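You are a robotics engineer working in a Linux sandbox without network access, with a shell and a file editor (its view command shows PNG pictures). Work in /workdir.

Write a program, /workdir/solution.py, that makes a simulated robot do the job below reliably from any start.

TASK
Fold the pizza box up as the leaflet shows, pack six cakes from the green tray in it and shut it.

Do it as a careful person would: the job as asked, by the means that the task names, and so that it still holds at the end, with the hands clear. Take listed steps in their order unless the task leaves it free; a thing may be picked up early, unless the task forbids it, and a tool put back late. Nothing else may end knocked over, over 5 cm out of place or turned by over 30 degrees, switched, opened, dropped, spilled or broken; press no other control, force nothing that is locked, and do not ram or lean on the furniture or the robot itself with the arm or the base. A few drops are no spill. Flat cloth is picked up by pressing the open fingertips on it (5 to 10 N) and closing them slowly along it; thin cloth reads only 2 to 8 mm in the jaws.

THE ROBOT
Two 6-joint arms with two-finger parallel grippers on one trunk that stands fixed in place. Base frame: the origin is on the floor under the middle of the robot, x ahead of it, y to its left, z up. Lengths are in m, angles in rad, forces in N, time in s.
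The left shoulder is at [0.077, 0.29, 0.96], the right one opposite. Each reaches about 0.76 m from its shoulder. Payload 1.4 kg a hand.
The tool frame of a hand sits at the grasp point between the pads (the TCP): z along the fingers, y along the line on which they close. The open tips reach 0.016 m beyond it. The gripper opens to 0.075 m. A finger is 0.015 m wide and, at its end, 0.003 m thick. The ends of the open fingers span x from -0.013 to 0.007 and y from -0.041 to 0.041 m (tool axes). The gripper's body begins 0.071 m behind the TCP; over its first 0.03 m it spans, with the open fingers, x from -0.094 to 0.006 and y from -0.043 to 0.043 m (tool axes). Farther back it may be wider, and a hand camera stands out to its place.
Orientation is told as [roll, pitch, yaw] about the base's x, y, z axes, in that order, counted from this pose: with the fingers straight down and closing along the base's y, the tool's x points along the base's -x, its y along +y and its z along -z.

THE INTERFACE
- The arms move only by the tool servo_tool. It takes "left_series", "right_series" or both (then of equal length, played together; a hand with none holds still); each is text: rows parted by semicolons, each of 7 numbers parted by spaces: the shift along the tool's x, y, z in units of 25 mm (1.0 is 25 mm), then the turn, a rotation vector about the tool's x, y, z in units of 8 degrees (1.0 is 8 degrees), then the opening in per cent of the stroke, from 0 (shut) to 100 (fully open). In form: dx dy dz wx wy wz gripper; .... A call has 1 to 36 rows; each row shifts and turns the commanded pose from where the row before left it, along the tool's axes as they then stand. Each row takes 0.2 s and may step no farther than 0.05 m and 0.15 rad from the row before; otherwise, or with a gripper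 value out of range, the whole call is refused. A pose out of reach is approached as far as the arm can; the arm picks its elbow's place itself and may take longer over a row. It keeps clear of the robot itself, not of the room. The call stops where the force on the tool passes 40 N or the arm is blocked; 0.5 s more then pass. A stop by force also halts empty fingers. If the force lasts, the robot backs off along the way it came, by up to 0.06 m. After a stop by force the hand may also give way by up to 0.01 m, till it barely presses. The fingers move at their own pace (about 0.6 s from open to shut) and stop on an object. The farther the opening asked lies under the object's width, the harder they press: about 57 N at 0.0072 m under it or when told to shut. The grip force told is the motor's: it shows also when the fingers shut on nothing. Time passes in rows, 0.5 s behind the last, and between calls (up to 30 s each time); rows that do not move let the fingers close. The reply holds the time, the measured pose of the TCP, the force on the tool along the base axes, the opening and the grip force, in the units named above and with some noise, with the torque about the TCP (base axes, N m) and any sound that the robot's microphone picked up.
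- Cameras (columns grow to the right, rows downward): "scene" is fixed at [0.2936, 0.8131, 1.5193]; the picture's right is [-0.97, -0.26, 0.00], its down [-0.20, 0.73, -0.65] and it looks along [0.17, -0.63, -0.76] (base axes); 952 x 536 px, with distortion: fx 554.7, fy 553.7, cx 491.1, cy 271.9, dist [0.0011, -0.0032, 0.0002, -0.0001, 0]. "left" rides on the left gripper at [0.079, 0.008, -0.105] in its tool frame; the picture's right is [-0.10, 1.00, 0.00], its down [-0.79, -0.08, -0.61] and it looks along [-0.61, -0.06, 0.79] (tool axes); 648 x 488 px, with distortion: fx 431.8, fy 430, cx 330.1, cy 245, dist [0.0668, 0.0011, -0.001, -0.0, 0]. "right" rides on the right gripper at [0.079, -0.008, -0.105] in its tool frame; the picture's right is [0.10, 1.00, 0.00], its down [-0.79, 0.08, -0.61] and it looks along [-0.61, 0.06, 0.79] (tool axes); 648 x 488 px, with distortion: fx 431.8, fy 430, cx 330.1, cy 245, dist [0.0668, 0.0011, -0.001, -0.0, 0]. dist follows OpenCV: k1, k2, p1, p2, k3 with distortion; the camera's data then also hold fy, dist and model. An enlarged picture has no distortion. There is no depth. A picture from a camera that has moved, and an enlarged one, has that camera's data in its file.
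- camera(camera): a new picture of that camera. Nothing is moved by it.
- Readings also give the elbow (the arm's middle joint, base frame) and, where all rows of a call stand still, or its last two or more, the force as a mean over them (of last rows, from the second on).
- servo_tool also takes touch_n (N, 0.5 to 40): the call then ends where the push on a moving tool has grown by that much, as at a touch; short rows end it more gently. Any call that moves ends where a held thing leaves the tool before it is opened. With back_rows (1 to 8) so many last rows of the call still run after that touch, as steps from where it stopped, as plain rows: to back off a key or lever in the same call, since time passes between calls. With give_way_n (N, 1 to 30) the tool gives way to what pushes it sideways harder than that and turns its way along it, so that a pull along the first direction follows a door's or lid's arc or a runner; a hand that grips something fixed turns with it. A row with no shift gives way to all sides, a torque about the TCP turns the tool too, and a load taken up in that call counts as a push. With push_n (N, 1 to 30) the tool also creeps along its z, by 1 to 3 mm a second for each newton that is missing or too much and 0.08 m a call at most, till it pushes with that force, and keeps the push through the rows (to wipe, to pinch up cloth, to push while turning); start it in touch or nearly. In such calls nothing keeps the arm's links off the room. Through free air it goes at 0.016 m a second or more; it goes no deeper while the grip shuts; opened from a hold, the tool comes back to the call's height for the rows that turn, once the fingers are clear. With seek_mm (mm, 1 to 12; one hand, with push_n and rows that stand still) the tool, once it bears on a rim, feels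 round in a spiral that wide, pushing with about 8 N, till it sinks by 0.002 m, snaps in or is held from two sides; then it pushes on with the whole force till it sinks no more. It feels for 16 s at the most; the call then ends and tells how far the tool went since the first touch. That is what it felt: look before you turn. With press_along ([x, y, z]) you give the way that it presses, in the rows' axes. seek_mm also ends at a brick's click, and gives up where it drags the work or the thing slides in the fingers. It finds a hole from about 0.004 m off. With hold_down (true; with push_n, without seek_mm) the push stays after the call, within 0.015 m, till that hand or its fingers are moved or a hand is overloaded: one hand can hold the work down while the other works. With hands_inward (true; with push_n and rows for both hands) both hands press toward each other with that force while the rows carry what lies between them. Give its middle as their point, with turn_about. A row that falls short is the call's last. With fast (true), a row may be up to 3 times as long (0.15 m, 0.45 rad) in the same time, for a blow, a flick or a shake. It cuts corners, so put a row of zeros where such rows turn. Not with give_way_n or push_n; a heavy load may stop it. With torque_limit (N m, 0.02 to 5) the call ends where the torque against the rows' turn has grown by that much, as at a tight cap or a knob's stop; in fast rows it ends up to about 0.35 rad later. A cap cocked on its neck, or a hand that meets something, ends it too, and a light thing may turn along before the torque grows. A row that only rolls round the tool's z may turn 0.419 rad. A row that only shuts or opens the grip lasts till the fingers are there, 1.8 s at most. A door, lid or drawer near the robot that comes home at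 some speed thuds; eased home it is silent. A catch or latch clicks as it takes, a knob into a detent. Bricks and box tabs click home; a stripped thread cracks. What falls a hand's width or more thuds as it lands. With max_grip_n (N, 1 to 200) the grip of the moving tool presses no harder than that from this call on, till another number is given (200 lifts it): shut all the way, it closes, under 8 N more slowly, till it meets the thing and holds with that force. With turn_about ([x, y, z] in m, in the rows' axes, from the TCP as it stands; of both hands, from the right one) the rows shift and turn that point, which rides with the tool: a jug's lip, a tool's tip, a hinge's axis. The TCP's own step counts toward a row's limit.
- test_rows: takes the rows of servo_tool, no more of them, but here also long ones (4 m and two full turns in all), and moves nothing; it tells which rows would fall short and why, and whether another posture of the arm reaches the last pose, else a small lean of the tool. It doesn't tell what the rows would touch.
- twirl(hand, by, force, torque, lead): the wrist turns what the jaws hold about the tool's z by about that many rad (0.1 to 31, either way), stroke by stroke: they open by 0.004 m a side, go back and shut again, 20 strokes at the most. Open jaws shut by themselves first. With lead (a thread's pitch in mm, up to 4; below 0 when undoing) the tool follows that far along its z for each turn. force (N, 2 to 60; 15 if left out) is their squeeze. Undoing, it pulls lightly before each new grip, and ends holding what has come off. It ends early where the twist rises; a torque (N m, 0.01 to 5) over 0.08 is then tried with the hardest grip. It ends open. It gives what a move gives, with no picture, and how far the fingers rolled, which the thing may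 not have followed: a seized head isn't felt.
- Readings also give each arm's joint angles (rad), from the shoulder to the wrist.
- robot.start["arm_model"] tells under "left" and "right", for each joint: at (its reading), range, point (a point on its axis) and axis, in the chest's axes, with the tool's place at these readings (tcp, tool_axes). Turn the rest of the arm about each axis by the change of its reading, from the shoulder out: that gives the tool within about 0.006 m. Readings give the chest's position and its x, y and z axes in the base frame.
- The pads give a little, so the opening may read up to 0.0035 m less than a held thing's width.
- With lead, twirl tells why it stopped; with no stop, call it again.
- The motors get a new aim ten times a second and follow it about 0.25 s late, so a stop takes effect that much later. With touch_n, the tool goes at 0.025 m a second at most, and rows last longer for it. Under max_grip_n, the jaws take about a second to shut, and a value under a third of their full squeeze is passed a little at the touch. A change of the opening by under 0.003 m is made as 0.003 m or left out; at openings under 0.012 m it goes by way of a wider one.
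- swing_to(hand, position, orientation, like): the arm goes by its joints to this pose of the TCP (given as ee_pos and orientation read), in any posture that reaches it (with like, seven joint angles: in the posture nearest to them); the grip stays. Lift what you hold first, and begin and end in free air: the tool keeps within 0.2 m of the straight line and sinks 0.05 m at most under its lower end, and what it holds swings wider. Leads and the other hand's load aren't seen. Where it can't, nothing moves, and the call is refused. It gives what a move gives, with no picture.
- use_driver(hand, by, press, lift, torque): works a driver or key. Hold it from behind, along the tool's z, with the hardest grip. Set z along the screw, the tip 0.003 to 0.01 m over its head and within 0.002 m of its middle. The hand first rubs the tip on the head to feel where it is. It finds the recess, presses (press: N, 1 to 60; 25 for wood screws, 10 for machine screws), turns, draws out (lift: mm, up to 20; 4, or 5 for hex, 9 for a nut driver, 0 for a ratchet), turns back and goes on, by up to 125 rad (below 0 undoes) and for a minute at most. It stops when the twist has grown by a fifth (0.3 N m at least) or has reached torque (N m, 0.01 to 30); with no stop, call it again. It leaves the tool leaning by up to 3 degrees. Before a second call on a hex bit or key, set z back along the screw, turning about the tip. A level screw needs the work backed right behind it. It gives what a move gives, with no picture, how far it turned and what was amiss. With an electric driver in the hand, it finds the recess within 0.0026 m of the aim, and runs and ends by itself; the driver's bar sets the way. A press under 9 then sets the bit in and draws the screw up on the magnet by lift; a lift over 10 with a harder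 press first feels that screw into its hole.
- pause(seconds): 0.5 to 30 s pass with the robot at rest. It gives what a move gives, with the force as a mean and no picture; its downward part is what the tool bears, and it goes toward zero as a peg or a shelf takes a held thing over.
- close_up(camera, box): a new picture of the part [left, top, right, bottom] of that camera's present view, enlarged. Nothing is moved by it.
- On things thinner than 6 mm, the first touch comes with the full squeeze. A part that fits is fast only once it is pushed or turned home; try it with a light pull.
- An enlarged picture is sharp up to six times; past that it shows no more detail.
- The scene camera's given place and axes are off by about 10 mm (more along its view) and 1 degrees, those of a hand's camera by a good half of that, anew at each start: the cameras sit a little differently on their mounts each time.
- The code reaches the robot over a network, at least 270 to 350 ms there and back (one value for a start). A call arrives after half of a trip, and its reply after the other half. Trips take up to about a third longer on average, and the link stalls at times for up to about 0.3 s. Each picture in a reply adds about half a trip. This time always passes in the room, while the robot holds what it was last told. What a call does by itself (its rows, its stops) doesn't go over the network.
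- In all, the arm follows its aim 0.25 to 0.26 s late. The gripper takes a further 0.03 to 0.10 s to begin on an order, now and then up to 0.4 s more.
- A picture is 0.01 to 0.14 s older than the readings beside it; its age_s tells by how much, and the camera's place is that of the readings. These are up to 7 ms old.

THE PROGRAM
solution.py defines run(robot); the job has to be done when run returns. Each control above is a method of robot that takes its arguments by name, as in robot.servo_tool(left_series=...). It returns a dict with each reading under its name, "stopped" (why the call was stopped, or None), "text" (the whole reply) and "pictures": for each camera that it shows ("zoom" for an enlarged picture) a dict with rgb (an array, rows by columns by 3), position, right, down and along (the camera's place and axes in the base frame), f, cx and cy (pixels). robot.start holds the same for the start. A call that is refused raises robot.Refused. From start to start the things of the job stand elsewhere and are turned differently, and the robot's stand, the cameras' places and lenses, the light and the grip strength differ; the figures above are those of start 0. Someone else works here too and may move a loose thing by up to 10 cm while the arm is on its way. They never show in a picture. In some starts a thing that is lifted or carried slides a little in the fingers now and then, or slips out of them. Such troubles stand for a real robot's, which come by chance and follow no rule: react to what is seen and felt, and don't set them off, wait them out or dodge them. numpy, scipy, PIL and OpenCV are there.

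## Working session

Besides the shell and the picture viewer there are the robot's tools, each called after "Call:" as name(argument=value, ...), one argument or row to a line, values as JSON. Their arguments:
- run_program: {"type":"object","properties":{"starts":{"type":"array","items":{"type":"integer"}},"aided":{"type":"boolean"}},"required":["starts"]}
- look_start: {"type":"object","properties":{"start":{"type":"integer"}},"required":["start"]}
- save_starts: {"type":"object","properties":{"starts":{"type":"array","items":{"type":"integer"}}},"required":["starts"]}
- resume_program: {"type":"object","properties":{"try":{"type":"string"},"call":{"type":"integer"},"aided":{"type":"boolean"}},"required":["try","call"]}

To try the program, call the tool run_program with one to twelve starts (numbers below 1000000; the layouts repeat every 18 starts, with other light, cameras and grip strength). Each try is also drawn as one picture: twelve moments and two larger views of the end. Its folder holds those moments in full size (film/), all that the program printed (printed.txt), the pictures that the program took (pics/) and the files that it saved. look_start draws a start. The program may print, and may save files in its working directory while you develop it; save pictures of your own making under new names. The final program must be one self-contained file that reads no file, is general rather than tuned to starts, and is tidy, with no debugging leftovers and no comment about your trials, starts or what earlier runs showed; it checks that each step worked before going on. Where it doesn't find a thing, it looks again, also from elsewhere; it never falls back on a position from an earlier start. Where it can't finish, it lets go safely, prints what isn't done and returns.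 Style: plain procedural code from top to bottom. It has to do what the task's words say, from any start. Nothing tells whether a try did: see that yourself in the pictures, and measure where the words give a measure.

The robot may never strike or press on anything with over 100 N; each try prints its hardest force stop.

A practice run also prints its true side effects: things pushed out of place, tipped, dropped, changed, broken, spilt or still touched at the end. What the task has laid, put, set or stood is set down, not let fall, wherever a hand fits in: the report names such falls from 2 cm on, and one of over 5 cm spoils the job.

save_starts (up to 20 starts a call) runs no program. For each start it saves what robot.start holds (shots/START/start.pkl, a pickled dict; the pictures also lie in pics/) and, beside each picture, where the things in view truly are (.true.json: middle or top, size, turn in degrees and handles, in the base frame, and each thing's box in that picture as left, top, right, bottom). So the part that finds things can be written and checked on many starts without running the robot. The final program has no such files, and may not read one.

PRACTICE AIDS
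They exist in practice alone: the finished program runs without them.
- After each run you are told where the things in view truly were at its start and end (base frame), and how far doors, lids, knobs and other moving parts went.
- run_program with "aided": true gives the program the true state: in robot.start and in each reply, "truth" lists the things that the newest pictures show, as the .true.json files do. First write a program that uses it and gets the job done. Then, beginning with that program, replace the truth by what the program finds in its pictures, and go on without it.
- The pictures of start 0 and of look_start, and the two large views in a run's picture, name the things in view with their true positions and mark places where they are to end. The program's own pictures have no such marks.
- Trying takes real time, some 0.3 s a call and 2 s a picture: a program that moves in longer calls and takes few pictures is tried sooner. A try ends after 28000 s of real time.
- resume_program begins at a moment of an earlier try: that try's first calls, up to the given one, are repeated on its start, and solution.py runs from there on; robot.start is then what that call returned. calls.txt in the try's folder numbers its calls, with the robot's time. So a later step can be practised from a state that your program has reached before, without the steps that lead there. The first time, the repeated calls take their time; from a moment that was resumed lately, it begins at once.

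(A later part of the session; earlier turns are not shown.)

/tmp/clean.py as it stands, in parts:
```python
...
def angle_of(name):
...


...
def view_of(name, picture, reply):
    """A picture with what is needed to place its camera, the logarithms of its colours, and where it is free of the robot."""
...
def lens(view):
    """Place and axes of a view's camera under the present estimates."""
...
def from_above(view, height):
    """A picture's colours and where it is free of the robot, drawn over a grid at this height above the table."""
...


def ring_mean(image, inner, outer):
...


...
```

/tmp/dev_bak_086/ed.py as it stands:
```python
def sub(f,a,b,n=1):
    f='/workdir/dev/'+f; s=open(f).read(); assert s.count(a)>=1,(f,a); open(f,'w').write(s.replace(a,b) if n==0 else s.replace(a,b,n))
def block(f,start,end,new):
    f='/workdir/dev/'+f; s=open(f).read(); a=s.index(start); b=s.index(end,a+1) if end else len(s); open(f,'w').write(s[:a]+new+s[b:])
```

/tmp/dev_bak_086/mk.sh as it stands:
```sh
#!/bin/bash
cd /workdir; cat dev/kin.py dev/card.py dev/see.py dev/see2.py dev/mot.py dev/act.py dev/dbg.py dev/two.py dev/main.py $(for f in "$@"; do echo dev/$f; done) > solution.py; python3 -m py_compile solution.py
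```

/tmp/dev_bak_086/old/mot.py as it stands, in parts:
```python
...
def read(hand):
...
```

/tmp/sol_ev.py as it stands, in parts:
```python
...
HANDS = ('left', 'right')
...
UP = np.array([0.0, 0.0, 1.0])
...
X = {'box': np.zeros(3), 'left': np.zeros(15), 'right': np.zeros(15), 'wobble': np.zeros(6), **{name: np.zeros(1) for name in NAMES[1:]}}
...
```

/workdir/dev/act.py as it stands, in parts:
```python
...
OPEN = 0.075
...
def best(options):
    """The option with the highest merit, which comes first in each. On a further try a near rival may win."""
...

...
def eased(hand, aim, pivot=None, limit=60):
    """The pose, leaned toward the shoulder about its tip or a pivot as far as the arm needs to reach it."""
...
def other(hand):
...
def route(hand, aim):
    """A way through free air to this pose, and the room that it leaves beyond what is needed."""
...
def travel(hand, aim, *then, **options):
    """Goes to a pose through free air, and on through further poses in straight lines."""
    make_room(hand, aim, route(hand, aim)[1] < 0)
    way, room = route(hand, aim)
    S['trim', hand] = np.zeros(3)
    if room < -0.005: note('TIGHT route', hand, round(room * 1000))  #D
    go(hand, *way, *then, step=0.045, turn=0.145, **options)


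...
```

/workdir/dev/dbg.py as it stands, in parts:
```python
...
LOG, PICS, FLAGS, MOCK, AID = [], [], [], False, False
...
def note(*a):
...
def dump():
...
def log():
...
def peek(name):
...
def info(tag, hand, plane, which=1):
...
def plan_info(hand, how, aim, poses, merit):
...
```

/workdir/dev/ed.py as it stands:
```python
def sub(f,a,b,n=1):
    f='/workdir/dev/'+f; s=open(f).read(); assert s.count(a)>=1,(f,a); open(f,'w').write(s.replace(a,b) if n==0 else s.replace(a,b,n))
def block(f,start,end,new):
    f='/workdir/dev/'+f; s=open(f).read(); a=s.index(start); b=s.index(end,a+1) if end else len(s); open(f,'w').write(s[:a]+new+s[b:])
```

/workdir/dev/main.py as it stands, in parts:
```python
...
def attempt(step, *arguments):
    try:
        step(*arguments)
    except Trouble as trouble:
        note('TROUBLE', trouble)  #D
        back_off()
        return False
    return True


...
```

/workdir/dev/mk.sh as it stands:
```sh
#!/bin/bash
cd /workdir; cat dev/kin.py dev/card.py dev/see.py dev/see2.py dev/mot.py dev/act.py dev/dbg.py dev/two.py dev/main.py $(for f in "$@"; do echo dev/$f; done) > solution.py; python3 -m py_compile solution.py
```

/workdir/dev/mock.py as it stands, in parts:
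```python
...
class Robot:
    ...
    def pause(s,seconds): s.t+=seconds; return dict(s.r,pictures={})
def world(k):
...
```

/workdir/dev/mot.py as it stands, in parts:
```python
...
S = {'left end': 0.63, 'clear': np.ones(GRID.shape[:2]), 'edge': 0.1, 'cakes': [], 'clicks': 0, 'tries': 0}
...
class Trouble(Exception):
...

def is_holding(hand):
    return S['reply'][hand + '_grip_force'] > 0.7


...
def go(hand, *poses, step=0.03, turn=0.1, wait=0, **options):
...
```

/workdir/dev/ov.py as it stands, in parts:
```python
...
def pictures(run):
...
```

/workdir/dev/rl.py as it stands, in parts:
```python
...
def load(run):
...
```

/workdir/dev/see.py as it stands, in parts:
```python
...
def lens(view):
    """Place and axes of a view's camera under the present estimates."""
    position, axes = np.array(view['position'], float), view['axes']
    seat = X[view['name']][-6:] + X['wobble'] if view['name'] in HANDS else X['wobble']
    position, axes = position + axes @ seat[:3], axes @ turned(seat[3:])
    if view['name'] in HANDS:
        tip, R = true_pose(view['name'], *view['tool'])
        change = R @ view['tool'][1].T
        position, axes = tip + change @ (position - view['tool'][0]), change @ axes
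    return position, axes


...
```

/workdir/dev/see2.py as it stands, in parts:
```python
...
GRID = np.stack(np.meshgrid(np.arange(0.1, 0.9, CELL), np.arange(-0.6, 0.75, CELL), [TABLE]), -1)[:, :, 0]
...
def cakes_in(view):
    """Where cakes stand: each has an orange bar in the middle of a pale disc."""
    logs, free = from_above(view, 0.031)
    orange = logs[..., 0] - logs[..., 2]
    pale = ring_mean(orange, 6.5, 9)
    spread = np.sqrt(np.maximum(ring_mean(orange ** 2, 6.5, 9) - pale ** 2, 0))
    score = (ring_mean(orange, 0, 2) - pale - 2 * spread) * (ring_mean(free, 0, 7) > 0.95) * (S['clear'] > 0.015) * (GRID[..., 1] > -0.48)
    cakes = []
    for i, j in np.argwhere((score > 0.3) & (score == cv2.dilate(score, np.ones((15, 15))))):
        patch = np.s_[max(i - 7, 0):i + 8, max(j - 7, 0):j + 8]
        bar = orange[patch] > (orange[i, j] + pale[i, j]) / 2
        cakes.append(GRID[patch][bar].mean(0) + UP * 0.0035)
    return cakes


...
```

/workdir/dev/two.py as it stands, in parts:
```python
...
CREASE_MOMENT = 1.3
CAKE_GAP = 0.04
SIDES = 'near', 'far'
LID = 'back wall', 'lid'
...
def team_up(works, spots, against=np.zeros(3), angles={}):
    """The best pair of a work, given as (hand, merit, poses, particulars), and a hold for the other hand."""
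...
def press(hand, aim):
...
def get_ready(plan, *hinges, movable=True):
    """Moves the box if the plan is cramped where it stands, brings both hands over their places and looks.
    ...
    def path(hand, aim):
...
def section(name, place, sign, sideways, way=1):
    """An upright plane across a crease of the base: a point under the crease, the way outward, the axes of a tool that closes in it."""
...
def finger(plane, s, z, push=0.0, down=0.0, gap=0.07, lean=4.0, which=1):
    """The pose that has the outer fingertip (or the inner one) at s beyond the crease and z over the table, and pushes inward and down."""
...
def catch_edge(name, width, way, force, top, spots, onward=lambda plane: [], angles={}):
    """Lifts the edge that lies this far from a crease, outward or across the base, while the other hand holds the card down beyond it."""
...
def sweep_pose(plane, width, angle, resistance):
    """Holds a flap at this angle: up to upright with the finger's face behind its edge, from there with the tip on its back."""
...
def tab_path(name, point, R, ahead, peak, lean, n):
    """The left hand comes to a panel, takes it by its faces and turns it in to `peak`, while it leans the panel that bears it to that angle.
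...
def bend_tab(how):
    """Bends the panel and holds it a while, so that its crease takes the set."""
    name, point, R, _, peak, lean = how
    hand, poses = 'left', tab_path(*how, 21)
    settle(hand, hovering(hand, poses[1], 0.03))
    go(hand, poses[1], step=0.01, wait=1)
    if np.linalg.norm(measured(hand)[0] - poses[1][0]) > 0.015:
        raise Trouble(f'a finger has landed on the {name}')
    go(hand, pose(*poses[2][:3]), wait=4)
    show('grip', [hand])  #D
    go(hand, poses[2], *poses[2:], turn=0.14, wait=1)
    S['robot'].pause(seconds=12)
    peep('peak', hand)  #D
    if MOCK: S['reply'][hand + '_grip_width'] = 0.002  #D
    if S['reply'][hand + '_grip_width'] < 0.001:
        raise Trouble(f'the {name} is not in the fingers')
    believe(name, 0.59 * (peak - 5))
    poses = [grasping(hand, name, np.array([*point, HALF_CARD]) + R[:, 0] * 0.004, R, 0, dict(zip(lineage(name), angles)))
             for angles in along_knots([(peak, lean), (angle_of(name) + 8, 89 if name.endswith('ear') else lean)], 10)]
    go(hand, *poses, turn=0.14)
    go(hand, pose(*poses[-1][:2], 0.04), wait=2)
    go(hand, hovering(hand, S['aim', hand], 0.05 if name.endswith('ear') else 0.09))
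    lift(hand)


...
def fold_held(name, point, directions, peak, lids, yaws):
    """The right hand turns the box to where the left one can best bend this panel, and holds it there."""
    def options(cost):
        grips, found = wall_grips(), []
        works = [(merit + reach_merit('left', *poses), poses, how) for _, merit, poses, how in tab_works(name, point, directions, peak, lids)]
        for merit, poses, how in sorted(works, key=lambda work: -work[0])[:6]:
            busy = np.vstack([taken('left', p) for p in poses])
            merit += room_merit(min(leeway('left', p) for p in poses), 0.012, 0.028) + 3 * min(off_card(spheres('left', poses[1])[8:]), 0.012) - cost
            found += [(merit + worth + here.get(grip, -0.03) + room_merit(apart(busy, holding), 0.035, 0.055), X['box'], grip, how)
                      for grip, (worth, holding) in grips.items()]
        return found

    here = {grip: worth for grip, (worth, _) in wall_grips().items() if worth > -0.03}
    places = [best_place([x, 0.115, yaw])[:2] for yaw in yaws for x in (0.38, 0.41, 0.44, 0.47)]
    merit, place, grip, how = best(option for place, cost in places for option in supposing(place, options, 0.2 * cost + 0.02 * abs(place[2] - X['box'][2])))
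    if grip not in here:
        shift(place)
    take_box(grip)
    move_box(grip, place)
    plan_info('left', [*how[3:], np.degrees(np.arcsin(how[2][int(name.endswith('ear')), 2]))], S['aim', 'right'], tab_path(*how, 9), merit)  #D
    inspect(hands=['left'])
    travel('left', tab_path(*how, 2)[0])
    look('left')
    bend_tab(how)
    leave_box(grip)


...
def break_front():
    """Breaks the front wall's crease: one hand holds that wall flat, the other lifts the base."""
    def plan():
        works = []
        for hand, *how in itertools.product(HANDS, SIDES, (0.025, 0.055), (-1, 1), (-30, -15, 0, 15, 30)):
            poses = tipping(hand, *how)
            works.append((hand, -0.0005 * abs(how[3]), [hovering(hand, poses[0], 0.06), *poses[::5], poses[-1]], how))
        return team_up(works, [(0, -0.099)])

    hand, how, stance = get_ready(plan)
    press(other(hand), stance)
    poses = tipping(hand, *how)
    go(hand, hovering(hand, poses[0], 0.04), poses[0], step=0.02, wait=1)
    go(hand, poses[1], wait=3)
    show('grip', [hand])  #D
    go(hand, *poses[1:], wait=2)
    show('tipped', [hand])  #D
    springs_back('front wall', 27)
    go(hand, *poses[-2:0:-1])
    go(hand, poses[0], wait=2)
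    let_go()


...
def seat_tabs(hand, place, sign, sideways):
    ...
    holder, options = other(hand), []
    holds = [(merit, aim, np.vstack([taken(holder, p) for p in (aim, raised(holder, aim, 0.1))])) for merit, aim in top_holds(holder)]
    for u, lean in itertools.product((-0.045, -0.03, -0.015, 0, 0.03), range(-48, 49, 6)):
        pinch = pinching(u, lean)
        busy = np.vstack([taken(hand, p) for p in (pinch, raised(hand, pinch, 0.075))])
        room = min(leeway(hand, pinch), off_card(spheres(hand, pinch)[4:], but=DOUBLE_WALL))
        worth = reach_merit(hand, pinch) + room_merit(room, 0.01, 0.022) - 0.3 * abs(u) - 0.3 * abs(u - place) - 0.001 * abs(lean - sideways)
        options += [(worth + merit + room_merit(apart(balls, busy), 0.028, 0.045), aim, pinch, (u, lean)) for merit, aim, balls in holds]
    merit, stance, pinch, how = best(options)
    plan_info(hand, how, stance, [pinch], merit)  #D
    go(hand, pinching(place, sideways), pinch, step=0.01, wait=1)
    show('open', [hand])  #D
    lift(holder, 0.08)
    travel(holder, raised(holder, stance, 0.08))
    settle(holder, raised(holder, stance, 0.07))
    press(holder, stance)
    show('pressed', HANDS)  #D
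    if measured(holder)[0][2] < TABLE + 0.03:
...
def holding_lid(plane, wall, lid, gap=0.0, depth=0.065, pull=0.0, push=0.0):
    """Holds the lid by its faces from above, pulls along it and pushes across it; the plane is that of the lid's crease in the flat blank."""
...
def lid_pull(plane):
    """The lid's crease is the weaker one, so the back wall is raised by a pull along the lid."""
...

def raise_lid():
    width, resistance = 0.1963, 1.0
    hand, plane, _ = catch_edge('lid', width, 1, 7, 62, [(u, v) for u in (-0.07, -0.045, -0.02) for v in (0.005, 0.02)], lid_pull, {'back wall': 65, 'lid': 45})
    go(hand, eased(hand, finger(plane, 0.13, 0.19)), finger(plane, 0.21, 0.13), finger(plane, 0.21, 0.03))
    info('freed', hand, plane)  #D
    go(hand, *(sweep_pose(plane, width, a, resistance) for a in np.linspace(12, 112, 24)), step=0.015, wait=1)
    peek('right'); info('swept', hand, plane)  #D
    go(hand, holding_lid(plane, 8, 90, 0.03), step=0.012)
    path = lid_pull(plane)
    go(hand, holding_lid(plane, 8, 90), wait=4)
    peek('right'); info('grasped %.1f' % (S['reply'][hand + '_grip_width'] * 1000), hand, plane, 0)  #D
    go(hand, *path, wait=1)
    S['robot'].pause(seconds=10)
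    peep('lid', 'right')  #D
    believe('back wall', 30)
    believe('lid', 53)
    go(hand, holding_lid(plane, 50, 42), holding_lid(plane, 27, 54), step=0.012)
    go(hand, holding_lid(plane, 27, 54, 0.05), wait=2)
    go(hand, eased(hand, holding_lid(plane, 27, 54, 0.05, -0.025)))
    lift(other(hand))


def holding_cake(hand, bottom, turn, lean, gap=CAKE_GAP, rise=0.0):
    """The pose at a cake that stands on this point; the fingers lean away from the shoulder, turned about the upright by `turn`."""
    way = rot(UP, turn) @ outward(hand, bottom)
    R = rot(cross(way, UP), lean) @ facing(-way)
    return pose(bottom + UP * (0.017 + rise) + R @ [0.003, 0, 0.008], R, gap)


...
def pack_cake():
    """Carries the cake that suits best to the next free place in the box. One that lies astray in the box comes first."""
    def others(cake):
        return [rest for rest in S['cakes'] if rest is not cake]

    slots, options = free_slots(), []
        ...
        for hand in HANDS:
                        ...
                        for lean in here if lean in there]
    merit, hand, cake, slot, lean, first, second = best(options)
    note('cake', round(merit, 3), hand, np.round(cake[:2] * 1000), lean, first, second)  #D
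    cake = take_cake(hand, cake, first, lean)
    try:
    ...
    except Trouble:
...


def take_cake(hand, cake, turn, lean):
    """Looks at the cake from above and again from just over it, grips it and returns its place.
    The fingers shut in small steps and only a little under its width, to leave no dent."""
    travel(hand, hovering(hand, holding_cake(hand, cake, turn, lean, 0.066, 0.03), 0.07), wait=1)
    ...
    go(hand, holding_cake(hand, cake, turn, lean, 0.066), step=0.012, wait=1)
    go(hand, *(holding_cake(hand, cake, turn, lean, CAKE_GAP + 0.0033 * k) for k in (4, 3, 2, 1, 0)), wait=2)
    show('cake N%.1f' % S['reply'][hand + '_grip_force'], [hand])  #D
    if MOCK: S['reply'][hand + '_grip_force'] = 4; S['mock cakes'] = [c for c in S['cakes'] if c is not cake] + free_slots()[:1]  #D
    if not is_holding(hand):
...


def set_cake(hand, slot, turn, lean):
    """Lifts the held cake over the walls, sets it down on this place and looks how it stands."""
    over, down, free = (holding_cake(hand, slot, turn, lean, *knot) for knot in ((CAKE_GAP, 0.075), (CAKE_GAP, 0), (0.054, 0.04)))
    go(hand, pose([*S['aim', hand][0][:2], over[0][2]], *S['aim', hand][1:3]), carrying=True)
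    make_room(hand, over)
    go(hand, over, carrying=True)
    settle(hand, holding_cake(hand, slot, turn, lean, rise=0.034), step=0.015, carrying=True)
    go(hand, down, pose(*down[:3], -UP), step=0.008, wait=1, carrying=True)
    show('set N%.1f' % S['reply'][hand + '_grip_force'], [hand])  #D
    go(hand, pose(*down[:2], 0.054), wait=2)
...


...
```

```bash
cd /workdir && cat > /tmp/e2.py <<'E'
exec(open('/workdir/dev/ed.py').read())
sub('two.py', "CAKE_GAP = 0.04\n", "CAKE_SQUEEZE = 3\n")
sub('two.py', "gap=CAKE_GAP, rise=0.0", "gap=0.0, rise=0.0")
sub('two.py', "    go(hand, *(holding_cake(hand, cake, turn, lean, CAKE_GAP + 0.0033 * k) for k in (4, 3, 2, 1, 0)), wait=2)\n", "    go(hand, holding_cake(hand, cake, turn, lean), wait=8, max_grip_n=CAKE_SQUEEZE)\n")
sub('two.py', "step=0.02, wait=1)\n    note_cakes", "step=0.02, wait=1, max_grip_n=200)\n    note_cakes")
sub('two.py', "The fingers shut in small steps and only a little under its width, to leave no dent.", "The squeeze is light, to leave no dent, and the arm stands still till the fingers have come to rest.")
sub('two.py', "((CAKE_GAP, 0.075), (CAKE_GAP, 0), (0.054, 0.04))", "((0, 0.075), (0, 0), (0.054, 0.04))")
sub('two.py', "    go(hand, over, carrying=True)\n", "    go(hand, over, carrying=True)\n    if not has_cake(hand):\n        raise Trouble('the cake has slipped out')\n")
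sub('two.py', "is_holding", "has_cake", 0)
sub('two.py', "S['reply'][hand + '_grip_force'] = 4; S['mock cakes']", "S['reply'][hand + '_grip_width'] = 0.04; S['mock cakes']")
sub('two.py', "    if not has_cake(hand):\n        raise Trouble('the cake has slipped out')", "    if MOCK: S['reply'][hand + '_grip_width'] = 0.04  #D\n    if not has_cake(hand):\n        raise Trouble('the cake has slipped out')")
sub('mot.py', "def is_holding(hand):\n    return S['reply'][hand + '_grip_force'] > 0.7", "def has_cake(hand):\n    return 0.028 < S['reply'][hand + '_grip_width'] < 0.047")
sub('mot.py', "is_holding", "has_cake", 0)
E
python3 /tmp/e2.py; sh dev/mk.sh; cat > /tmp/cv.py <<'E'
exec(open('/workdir/dev/ov.py').read())
import os
out=[]
for d in sys.argv[2:]:
    run=os.path.basename(d)
    try: P=pictures(run); D=pickle.load(open(d+'/log.pkl','rb'))
    except Exception as e: print(run,'skip',e); continue
    S['clear']=D['clear'].astype(np.float32)
    for name,r,St,Xs,f in P:
        if name=='scene' or not any(k in r['by'] for k in ('find_cakes','take_cake','set_cake','count_cakes')) or 'truth' not in r or 'inspect' in r['by']: continue
        clear=S['clear']; S.update(St); S['clear']=clear; X.update(Xs); S['reply']=r
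        view=view_of(name,r['pictures'][name],r)
        logs,free=from_above(view,0.031)
        T=[np.array(t['centre'])+S.get('gauge',0) for t in r['truth'] if t['name']=='cake']
        out.append((run,r['time'],[k for k in r['by'] if 'cake' in k][0],logs.astype(np.float16),free>0.5,(clear>0.015),T,lens(view)[0]))
pickle.dump(out,open(sys.argv[1],'wb')); print(len(out))
E
python3 - <<'E'
import pickle
D=pickle.load(open('/workdir/runs/087_start5/log.pkl','rb')) if __import__('os').path.exists('/workdir/runs/087_start5/log.pkl') else None
print(D and len(D['PICS']))
E
(OMP_NUM_THREADS=1 python3 /tmp/cv.py /tmp/cv1.pkl runs/086_* runs/087_start[1236] & OMP_NUM_THREADS=1 python3 /tmp/cv.py /tmp/cv2.pkl runs/083_*; wait); ls -la /tmp/cv?.pkl; ls runs/087_start5 runs/087_start5/pics | tail -32 | tr '\n' ' '
```

```text
None
244
320
-rw-r--r-- 1 agent agent 691371036 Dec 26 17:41 /tmp/cv1.pkl
-rw-r--r-- 1 agent agent 527170612 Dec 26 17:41 /tmp/cv2.pkl
021_left.json 021_left.png 024_right.json 024_right.png 026_right.json 026_right.png 029_right.json 029_right.png 031_right.json 031_right.png 034_right.json 034_right.png 036_right.json 036_right.png 039_right.json 039_right.png 043_scene.json 043_scene.png 045_right.json 045_right.png 048_right.json 048_right.png 050_right.json 050_right.png 053_right.json 053_right.png 055_right.json 055_right.png 058_right.json 058_right.png 060_right.json 060_right.png 
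```

```bash
cd /workdir && cat > /tmp/cv3.py <<'E'
exec(open('/workdir/dev/ov.py').read())
data=pickle.load(open('/tmp/cv1.pkl','rb'))+pickle.load(open('/tmp/cv2.pkl','rb'))
T5=[np.array([x,y,.758]) for x,y in [(.525,-.312),(.524,-.234),(.445,-.313),(.443,-.157),(.523,-.156),(.444,-.235)]]
for n in '045 048 050 053 055 058 060'.split():
    f='/workdir/runs/087_start5/pics/%s_right.png'%n; c=json.load(open(f.replace('.png','.json'))); rgb=cv2.imread(f)[:,:,::-1]
    L=np.log(cv2.GaussianBlur(np.float32(rgb),(0,0),1.0)+5); A=np.array([c['right'],c['down'],c['along']]).T
    p=(GRID+UP*.031-c['position'])@A; px=np.float32(p[...,:2]/np.maximum(p[...,2:],.01)*c['f']+[c['cx'],c['cy']])
    op=np.zeros(L.shape[:2],np.float32); op[4:190,4:-4]=1; op[4:400,200:400]=1
    data.append(('5',int(n),'find',cv2.remap(L,px,None,1).astype(np.float16),cv2.remap(op,px,None,1)>.5,np.ones(GRID.shape[:2],bool),None,np.array(c['position'])))
R=[]
for run,t,by,logs,free,clear,T,eye in data:
    logs=logs.astype(np.float32); free=free.astype(np.float32)
    orange=logs[...,0]-logs[...,2]; pale=ring_mean(orange,6.5,9); spread=np.sqrt(np.maximum(ring_mean(orange**2,6.5,9)-pale**2,0))
    bar=ring_mean(orange,0,2)-pale; blue=ring_mean(logs[...,2],6.5,9); red=ring_mean(logs[...,0],6.5,9); outer=ring_mean(logs[...,2]*free,13,15)/np.maximum(ring_mean(free,13,15),.01)
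    score=(bar-2*spread)*(ring_mean(free,0,7)>0.95)*clear*(GRID[...,1]>-0.48)
    for i,j in np.argwhere((score>0.04)&(score==cv2.dilate(score,np.ones((15,15))))):
        d=min([np.linalg.norm((c-GRID[i,j])[:2]) for c in (T if T is not None else T5)]+[9])
        R.append((run,t,by,d<(0.015 if T is not None else 0.035),d,score[i,j],bar[i,j],spread[i,j],pale[i,j],np.exp(blue[i,j]),np.exp(red[i,j]),blue[i,j]-outer[i,j],*GRID[i,j,:2]))
pickle.dump(R,open('/tmp/R.pkl','wb'))
t=[r for r in R if r[3]]; f=[r for r in R if not r[3]]
print(len(t),len(f)); print('cols score bar spread pale blue red step')
print('true pct',*[np.round(np.percentile([r[5:12] for r in t if r[0]!='5'],p,0),2) for p in (0,1,5,50,99)],sep='\n')
print('start5'); [print(r[1],np.round(r[5:12],2)) for r in sorted(t,key=lambda r:r[5]) if r[0]=='5' and r[5]<0.4]
print('low true'); [print(r[:3],np.round(r[5:12],2)) for r in sorted(t,key=lambda r:r[5]) if r[0]!='5'][:0] if 0 else [print(r[0][-7:],round(r[1]),np.round(r[5:12],2)) for r in sorted([r for r in t if r[0]!='5'],key=lambda r:r[5])[:8]]
print('false'); [print(r[0][-7:],round(r[1]),np.round(r[4:],2)) for r in sorted(f,key=lambda r:-r[5])[:14]]
E
python3 /tmp/cv3.py
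```

```text
1519 251
cols score bar spread pale blue red step
true pct
[ 0.05  0.25  0.01 -0.04 37.53 70.16 -0.68]
[ 0.14  0.37  0.01 -0.   76.53 99.24  0.03]
[  0.31   0.52   0.02   0.02 102.68 122.1    0.24]
[  0.92   1.02   0.04   0.14 160.8  187.04   0.87]
[  1.29   1.36   0.26   0.39 243.18 255.78   1.4 ]
start5
53 [ 0.05  0.11  0.03  0.23 75.82 95.   -0.24]
50 [  0.17   0.31   0.07   0.09 224.81 244.82   0.94]
58 [  0.2    0.4    0.1    0.1  212.44 235.35   0.82]
45 [  0.21   0.33   0.06   0.09 224.01 245.52   0.97]
58 [  0.21   0.32   0.05   0.07 237.79 254.62   0.94]
48 [  0.22   0.35   0.07   0.09 218.18 239.34   1.15]
45 [  0.24   0.42   0.09   0.12 200.18 225.99   0.77]
48 [  0.29   0.46   0.08   0.12 198.14 223.39   0.86]
58 [  0.3    0.43   0.07   0.07 237.25 254.79   0.99]
50 [  0.3    0.47   0.08   0.09 220.01 241.79   0.85]
53 [  0.3    0.47   0.09   0.1  217.55 241.63   1.01]
48 [  0.33   0.48   0.08   0.1  209.94 232.46   0.9 ]
45 [  0.34   0.47   0.07   0.09 225.11 247.38   0.95]
50 [  0.37   0.55   0.09   0.1  202.74 223.29   0.81]
low true
start58 1589 [ 0.05  0.4   0.18  0.47 52.68 84.12 -0.36]
start76 1640 [  0.06   0.5    0.22   0.38 108.28 158.11   0.79]
start80 1783 [ 0.06  0.42  0.18  0.61 51.36 94.64 -0.68]
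start75 1630 [  0.06   0.38   0.16   0.2  110.64 135.39   0.44]
_start1 111 [  0.1    0.76   0.33   0.31 103.88 142.19   0.65]
start75 1630 [  0.11   0.44   0.17   0.2  142.3  173.17   0.44]
start63 1634 [ 0.11  0.46  0.17  0.39 51.4  75.94  0.27]
start72 1686 [ 0.12  0.48  0.18  0.65 46.47 88.72 -0.31]
false
tart105 1860 [  0.02   1.17   1.27   0.05   0.13 110.91 126.24   0.58   0.54  -0.15]
start87 1715 [  0.02   1.11   1.22   0.05   0.14 120.82 138.33   0.37   0.54  -0.16]
tart105 1929 [  0.02   1.11   1.2    0.05   0.08 182.72 198.61   0.84   0.54  -0.15]
start87 1696 [  0.02   1.1    1.21   0.06   0.14 120.4  138.35   0.35   0.54  -0.16]
tart105 1932 [  0.02   1.09   1.26   0.08   0.08 128.19 138.95   0.35   0.54  -0.15]
start87 1784 [  0.02   1.09   1.24   0.07   0.08 168.86 183.06   0.59   0.54  -0.16]
start87 1731 [  0.02   1.08   1.18   0.05   0.14 119.8  137.85   0.37   0.54  -0.16]
start87 1802 [  0.02   1.06   1.2    0.07   0.08 152.19 164.75   0.58   0.54  -0.16]
tart105 1857 [  0.02   1.05   1.14   0.05   0.08 153.08 165.62   0.6    0.55  -0.08]
tart105 1888 [  0.02   1.04   1.18   0.07   0.08 140.53 152.19   0.35   0.46  -0.14]
tart105 1904 [  0.02   1.04   1.12   0.04   0.09 154.09 168.17   0.47   0.53  -0.15]
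tart105 1885 [  0.02   1.03   1.16   0.06   0.07 151.99 163.74   0.37   0.54  -0.15]
tart105 1808 [  0.02   1.02   1.13   0.06   0.12  97.79 109.79   0.36   0.57   0.  ]
tart105 1885 [  0.02   1.02   1.11   0.05   0.05 195.51 206.07   0.72   0.46  -0.14]
```

```bash
cd /workdir && python3 - <<'E'
import pickle,numpy as np
np.set_printoptions(suppress=True,linewidth=200)
R=pickle.load(open('/tmp/R.pkl','rb'))
f=[r for r in R if r[4]>0.032]
print(len(f),'d score bar spread pale blue red step x y')
[print(r[0][-7:],round(r[1]),r[2],np.round(r[4:],2)) for r in sorted(f,key=lambda r:-r[5])[:10]]
print('bright'); [print(r[0][-7:],round(r[1]),r[2],np.round(r[4:],2)) for r in sorted([r for r in f if r[10]>190 and r[8]<0.3],key=lambda r:-r[5])[:6]]
t=[r for r in R if r[4]<0.025 and 0.08<r[5]<0.3]
print('weak true',len(t),'of',len([r for r in R if r[4]<0.025 and r[5]>0.08]), 'with pale<.25 & step>.5:',len([r for r in t if r[8]<.25 and r[11]>.5]))
[print(r[0][-7:],round(r[1]),r[2],np.round(r[4:12],3)) for r in t if r[8]<.25 and r[11]>.5 and r[0]!='5'][:0]
E
```

```text
203 d score bar spread pale blue red step x y
start63 1586 take_cake [ 0.11  0.31  0.47  0.08  0.14 71.07 81.61 -0.05  0.5  -0.47]
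start87 1820 set_cake [  0.05   0.28   0.45   0.09   0.49  77.23 125.98  -0.02   0.46   0.13]
start87 1842 count_cakes [  0.04   0.25   0.44   0.1    0.44  93.94 146.6    0.02   0.47   0.13]
start87 1820 set_cake [  0.04   0.24   0.46   0.11   0.46  76.66 121.28  -0.19   0.36   0.13]
start85 1653 take_cake [  0.19   0.24   0.31   0.04   0.15 111.03 129.47   0.11   0.36  -0.48]
start85 1647 set_cake [  0.04   0.21   0.47   0.13   0.44  75.18 116.69  -0.01   0.46   0.06]
start88 1720 set_cake [  0.04   0.21   0.4    0.09   0.45  64.42 101.11  -0.09   0.46   0.06]
start87 1842 count_cakes [  0.04   0.2    0.43   0.12   0.45  94.43 147.75  -0.09   0.37   0.13]
start71 1626 set_cake [  0.04   0.2    0.42   0.11   0.7   51.98 104.58  -0.35   0.48   0.07]
start80 1867 set_cake [  0.04   0.19   0.4    0.11   0.47  67.95 108.26   0.04   0.47   0.12]
bright
start64 82 find_cakes [  0.45   0.1    0.12   0.01   0.06 220.58 234.92   0.03   0.9    0.  ]
start64 84 find_cakes [  0.45   0.09   0.12   0.02   0.07 198.27 213.4   -0.03   0.9    0.  ]
weak true 78 of 1543 with pale<.25 & step>.5: 37
tart105 1778 take_cake [  0.012   0.126   0.491   0.182   0.105 136.821 151.968   0.666]
tart105 1881 set_cake [  0.01    0.14    0.252   0.056   0.143 126.469 145.876   1.074]
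tart105 1881 set_cake [  0.012   0.21    0.347   0.069   0.174 126.016 150.021   1.158]
tart105 1881 set_cake [  0.011   0.17    0.25    0.04    0.153 105.541 122.964   1.379]
tart105 1925 set_cake [  0.005   0.207   0.372   0.082   0.17  103.077 122.127   1.106]
tart105 1925 set_cake [  0.006   0.278   0.348   0.035   0.178 114.153 136.389   1.096]
tart105 1925 set_cake [  0.007   0.27    0.386   0.058   0.165  86.497 101.987   1.129]
start72 1683 take_cake [  0.009   0.14    0.49    0.175   0.198 170.025 207.164   1.176]
start72 1705 set_cake [  0.009   0.285   0.433   0.074   0.156 213.618 249.577   1.307]
start72 1732 set_cake [  0.004   0.183   0.471   0.144   0.121 223.463 252.17    1.129]
start73 1826 set_cake [  0.009   0.228   0.317   0.045   0.084 161.999 176.215   0.973]
start73 1826 set_cake [  0.006   0.232   0.291   0.029   0.058 135.134 143.221   1.305]
start75 1533 take_cake [  0.014   0.203   0.447   0.122   0.159 129.096 151.289   0.681]
start75 1580 take_cake [  0.01    0.244   0.491   0.123   0.185 103.068 124.031   0.589]
start75 1591 take_cake [  0.014   0.189   0.366   0.088   0.142 145.339 167.592   0.811]
start87 1637 take_cake [  0.01    0.141   0.373   0.116   0.066 183.55  196.12    0.618]
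start87 1750 set_cake [  0.012   0.163   0.263   0.05    0.146 201.231 232.968   0.869]
start87 1750 set_cake [  0.011   0.147   0.262   0.057   0.133 189.386 216.413   1.006]
start87 1750 set_cake [  0.012   0.24    0.369   0.064   0.161 166.473 195.608   1.394]
start87 1820 set_cake [  0.003   0.286   0.411   0.062   0.096 214.425 236.04    1.353]
start88 1693 set_cake [  0.013   0.166   0.336   0.085   0.145 159.998 185.021   1.218]
start88 1693 set_cake [  0.009   0.195   0.322   0.064   0.158 141.731 165.918   0.899]
_start1 83 find_cakes [  0.008   0.248   0.53    0.141   0.142 183.235 211.222   0.588]
_start1 231 take_cake [  0.004   0.196   0.338   0.071   0.19  168.052 203.199   1.081]
_start2 208 take_cake [  0.007   0.3     0.362   0.031   0.227 100.087 125.626   0.677]
start56 80 find_cakes [  0.012   0.2     0.734   0.267   0.177 177.096 211.435   0.625]
start58 1561 take_cake [  0.015   0.129   0.513   0.192   0.226 106.765 133.902   0.8  ]
start58 1587 take_cake [  0.01    0.269   0.535   0.133   0.18  136.093 162.994   0.92 ]
start68 1883 take_cake [  0.002   0.273   0.91    0.318   0.1   134.193 148.288   0.53 ]
```

```bash
cd /workdir && cat > /tmp/e3.py <<'E'
exec(open('/workdir/dev/ed.py').read())
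sub('see2.py', '"""Where cakes stand: each has an orange bar in the middle of a pale disc."""', '"""Where cakes stand: each has an orange bar in the middle of a pale disc. In glare the bar fades, but the disc stands out the more."""')
sub('see2.py', """    score = (ring_mean(orange, 0, 2) - pale - 2 * spread) * (ring_mean(free, 0, 7) > 0.95)""", """    disc = np.clip(ring_mean(logs[..., 2], 6.5, 9) - ring_mean(logs[..., 2], 13, 15), 0, 0.8)
    score = (ring_mean(orange, 0, 2) - pale - 2 * spread + 0.27 * disc) * (ring_mean(free, 0, 7) > 0.95)""")
sub('see2.py', "(score > 0.3) & (score == cv2.dilate", "(score > 0.34) & (score == cv2.dilate")
E
python3 /tmp/e3.py; sh dev/mk.sh; sed -n '1,9p' /tmp/cv3.py > /tmp/cv4.py; cat >> /tmp/cv4.py <<'E'
    pass
E
python3 - <<'E'
s=open('/tmp/cv3.py').read(); s=s[:s.index('R=[]')]+'''
n=0; F=[]; per5=[]
for run,t,by,logs,free,clear,T,eye in data:
    from_above=lambda v,h:(logs.astype(np.float32),free.astype(np.float32)); S['clear']=clear*1.0
    C=cakes_in(None)
    D=[min([np.linalg.norm((c-x)[:2]) for c in (T if T is not None else T5)]+[9]) for x in C]
    if run=='5': per5.append((t,np.round(np.array(D)*1000))); continue
    n+=sum(d<0.03 for d in D); F+=[(run[-7:],round(t),by,np.round(x[:2],2),round(d,3)) for x,d in zip(C,D) if d>=0.026]
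    F+=[('DOUBLE',run,t) for a,b in itertools.combinations(C,2) if np.linalg.norm(a-b)<0.04]
print(n,len(F)); [print(f) for f in F[:14]]; print(per5)
'''
open('/tmp/cv4.py','w').write(s)
E
python3 /tmp/cv4.py; python3 - <<'E'
import pickle
R=pickle.load(open('/tmp/R.pkl','rb')); print('old',len([r for r in R if r[4]<0.03 and r[5]>0.3 and r[0]!='5']))
E
```

```text
1482 0
[(45, array([20., 16., 11.,  4., 14., 10.])), (48, array([18., 15., 10.,  3., 14., 10.])), (50, array([15., 16.,  9., 22., 17.])), (53, array([ 5., 12., 22.])), (55, array([16.,  3.])), (58, array([18.,  9., 19., 30.])), (60, array([24.]))]
old 1447
```

```bash
cd /workdir && rm /tmp/cv1.pkl /tmp/cv2.pkl; grep -ho "grasped [0-9.]*" runs/08[36]_*/dbg.txt | sort | uniq -c | tr '\n' ' '; cat > /tmp/e4.py <<'E'
exec(open('/workdir/dev/ed.py').read())
block('two.py', "def raise_lid():", "    go(hand, *path, wait=1)\n    S['robot'].pause(seconds=10)", '''def stand_lid(spots, raised_lid):
    """A hand lifts the flat lid by its edge and sweeps it upright, with a finger on each side of it."""
    width, resistance = 0.1963, 1.0
    hand, plane, _ = catch_edge('lid', width, 1, 7, 62, spots, lid_pull, raised_lid)
    go(hand, eased(hand, finger(plane, 0.13, 0.19)), finger(plane, 0.21, 0.13), finger(plane, 0.21, 0.03))
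    info('freed', hand, plane)  #D
    go(hand, *(sweep_pose(plane, width, a, resistance) for a in np.linspace(12, 112, 24)), step=0.015, wait=1)
    peek('right'); info('swept', hand, plane)  #D
    return hand, plane


def regain_lid(spots, raised_lid):
    """A hand comes down over a lid that already stands."""
    def approach(hand, plane):
        return [eased(hand, holding_lid(plane, angle_of('back wall'), angle_of('lid'), OPEN, depth)) for depth in (-0.03, 0.05)]

    def plan():
        works = []
        for hand, *how in itertools.product(HANDS, (-0.045, -0.015, 0.015), (-1, 1), range(-36, 37, 6)):
            plane = section('lid', *how)
            works.append((hand, -0.001 * abs(how[2]), approach(hand, plane) + lid_pull(plane)[::5], how))
        return team_up(works, spots, plane[1] * 3, raised_lid)

    hand, how, stance = get_ready(plan)
    plane = section('lid', *how)
    press(other(hand), stance)
    go(hand, *approach(hand, plane), step=0.015)
    return hand, plane


def raise_lid():
    reach_lid = regain_lid if angle_of('back wall') + angle_of('lid') > 42 else stand_lid
    hand, plane = reach_lid([(u, v) for u in (-0.07, -0.045, -0.02) for v in (0.005, 0.02)], {'back wall': 65, 'lid': 45})
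    go(hand, holding_lid(plane, 8, 90, 0.03), step=0.012)
    path = lid_pull(plane)
    go(hand, holding_lid(plane, 8, 90), wait=4)
    peek('right'); info('grasped %.1f' % (S['reply'][hand + '_grip_width'] * 1000), hand, plane, 0)  #D
''')
sub('act.py', "    way, room = route(hand, aim)\n", "")
sub('act.py', "    if room < -0.005: note('TIGHT route', hand, round(room * 1000))  #D\n    go(hand, *way, *then,", "    go(hand, *route(hand, aim)[0], *then,")
sub('main.py', "        note('TROUBLE', trouble)  #D\n", "        note('TROUBLE', trouble)  #D\n        print(f'A step has failed: {trouble}.')\n")
sub('two.py', "    merit, hand, cake, slot, lean, first, second = best(options)\n    note('cake', round(merit, 3), hand,", "    _, hand, cake, slot, lean, first, second = best(options)\n    note('cake', round(_, 3), hand,")
sub('two.py', "    merit, stance, pinch, how = best(options)\n    plan_info(hand, how, stance, [pinch], merit)", "    _, stance, pinch, how = best(options)\n    plan_info(hand, how, stance, [pinch], _)")
sub('two.py', "    merit, place, grip, how = best(option for", "    _, place, grip, how = best(option for")
sub('two.py', "tab_path(*how, 9), merit)  #D", "tab_path(*how, 9), _)  #D")
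E
python3 /tmp/e4.py; sh dev/mk.sh; cat dev/mock.py
```

```text
      3 grasped 0.0       2 grasped 2.1      11 grasped 2.2       3 grasped 2.3       6 grasped 2.4 """dry run with perfect arms and no vision: python3 dev/mock.py 'starts' -> /tmp/mock/START.txt, prints the flags"""
import sys,pickle,os,io,contextlib,numpy as np,cv2,re
from scipy.spatial.transform import Rotation as Ro
from multiprocessing import Pool
EDGE=[.23,.35,.19,.24,.28,.29,.25,.19,.165,.23,.24,.18,.22,.19,.18,.28,.24,.19]
TRAY={12:(.4,-.15,0),0:(.457,-.142,24),1:(.545,-.171,-91),2:(.351,-.259,-146),4:(.494,-.113,-58),7:(.43,-.146,-135),8:(.351,-.077,121),9:(.459,-.293,-116),11:(.378,-.109,-70),14:(.427,-.163,89),15:(.525,-.057,-9),16:(.462,-.143,-174),17:(.386,-.189,103)}
SRC=open('/workdir/solution.py').read()
class Robot:
    class Refused(Exception): pass
    def __init__(s,k,G):
        s.G=G; s.start=pickle.load(open(f'/workdir/shots/{k}/start.pkl','rb')); s.start.pop('truth',None); s.r={k:v for k,v in s.start.items() if k!='pictures'}; s.r.update(text='',stopped=None); s.t=0; s.n=0; s.pics=0
    def servo_tool(s,**k):
        s.n+=1; G=s.G
        for h in G['HANDS']:
            if h+'_series' in k:
                tip,R=G['read_pose'](s.r,h); p=tip-R@G['TIP']; rows=k[h+'_series'].split(';'); assert len(rows)<=36
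                for row in rows:
                    x=np.array(row.split(),float); assert np.isfinite(x).all(); p=p+R@x[:3]*.025; R=R@G['turned'](np.radians(x[3:6]*8))
                s.r=dict(s.r,**{h+'_ee_pos':list(p),h+'_orientation':list(Ro.from_matrix(R@G['DOWN'].T).as_euler('xyz')),h+'_grip_width':x[6]*.00075})
        s.t+=len(rows)*.2+.9; s.r['time']=s.t; return dict(s.r,pictures={})
    def camera(s,camera): s.pics+=1; s.t+=.6; return dict(text='',stopped=None,pictures={camera:s.start['pictures'][camera]})
    def pause(s,seconds): s.t+=seconds; return dict(s.r,pictures={})
def world(k):
    import json,glob
    G={'__name__':'sol'}; exec(compile(SRC,'solution.py','exec'),G); G['MOCK']=True; S=G['S']
    real=G['measured']; G['measured']=lambda h: (S['aim',h][0]+G['FLEX']*S['aim',h][3][:3],S['aim',h][1]) if ('aim',h) in S else real(h)
    S['mock edge']=EDGE[k]; C=[]; tray=dict(centre=TRAY[k][:2],yaw=TRAY[k][2]) if k in TRAY else None
    for f in glob.glob(f'/workdir/shots/{k}/pics/*.true.json'):
        for t in (lambda j:j if isinstance(j,list) else j['things'])(json.load(open(f))):
            if t['name']=='green tray': tray=t
    a=np.radians(tray['yaw']); S['mock cakes']=[np.array([*tray['centre'][:2],.744])+G['turned']([0,0,a])@[u,v,0] for u in (-.0395,.0395) for v in (-.079,0,.079)]
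    G['snap']=lambda n:G['picture'](n); G['cakes_in']=lambda v:[]; G['calibrate']=lambda *a:[None]; G['take_stock']=lambda *a:0
    return G,Robot(k,G)
def one(k):
    G,r=world(k); out=io.StringIO()
    with contextlib.redirect_stdout(out):
        try: G['run'](r)
        except Exception: import traceback; print('  !CRASH',traceback.format_exc()[-600:].replace('\n',' / '))
    os.makedirs('/tmp/mock',exist_ok=True); t=out.getvalue(); open(f'/tmp/mock/{k}.txt','w').write(t)
    res=[]; st=''; W={}
    for l in t.split('\n'):
        if l.startswith('==='): st=re.sub(r' try.*|folding the |=== ','',l)[:22]
        m=re.match(r'  !(\D+) (-?\d+) (.*)',l)
        if m and 'CRASH' not in l: key=st,m[1],m[3].split('<')[0]; W[key]=min(W.get(key,999),int(m[2]))
        elif l.startswith('plan ') and 0!=float(l.split()[1])<(.0 if 'ear' in st or 'wing' in st or 'flap' in st else .2): W[st,l[:10],'']=''
        elif l.startswith(('TROUBLE','  !','TIGHT','SHIFT')): W[st,l[:700],'']=''
    return '%d t=%.0f calls %d pics %d: '%(k,r.t,r.n,r.pics)+'; '.join('%s: %s %s %s'%(a,b.replace('right','r').replace('left','l'),v,c) for (a,b,c),v in W.items())
if __name__=='__main__':
    with Pool(2) as P:
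        for s in P.imap(one,eval('['+sys.argv[1]+']')): print(s,flush=True)
```

```bash
cd /workdir && cat > /tmp/e5.py <<'E'
exec(open('/workdir/dev/ed.py').read())
sub('two.py', "    go(hand, *path, wait=1)\n    S['robot'].pause(seconds=10)", "    if MOCK: S['reply'][hand + '_grip_width'] = 0.002  #D\n    if S['reply'][hand + '_grip_width'] < 0.001:\n        raise Trouble('the lid is not in the fingers')\n    go(hand, *path, wait=1)\n    S['robot'].pause(seconds=10)")
E
python3 /tmp/e5.py; sh dev/mk.sh; cat > /tmp/m2.py <<'E'
exec(open('/workdir/dev/mock.py').read().split("if __name__")[0])
G,r=world(3); S,X=G['S'],G['X']; G['begin'](r); S['tray']=np.array(S['mock cakes']); S['edge']=.24; S['clicks']=2
for n in G['NAMES'][1:]:
    if 'side' in n or 'ear' in n or n in G['DOUBLE_WALL']: G['believe'](n,88)
for w,l in (14,52),(3,42),(5,75):
    X['box']=np.array([.39,.155,-.1]); G['believe']('back wall',w); G['believe']('lid',l); G['park']('left'); G['park']('right'); print('---',w,l); G['raise_lid']()
E
(OMP_NUM_THREADS=1 python3 /tmp/m2.py > /tmp/m2.txt 2>&1 &  time OMP_NUM_THREADS=1 python3 dev/mock.py '3' ; wait); cat /tmp/m2.txt | cut -c1-200
```

```text
3 t=1527 calls 445 pics 79: 
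--- 14 52
plan 0.39 left [-0.045, -1.0, -18.0] room89/124 m0.29 | hold [-20   5] lean40 m0.24 apart94 card5 F-18
--- 3 42
plan 0.34 left [0.015, -1.0, 0.0] room20/53 m0.06 | hold [-45   5] lean31 m0.30 apart90 card6 F-14
--- 5 75
plan 0.39 left [-0.045, -1.0, -18.0] room89/124 m0.45 | hold [-20   5] lean40 m0.24 apart94 card5 F-18
real	2m23.935s
user	2m32.802s
sys	0m0.642s
```

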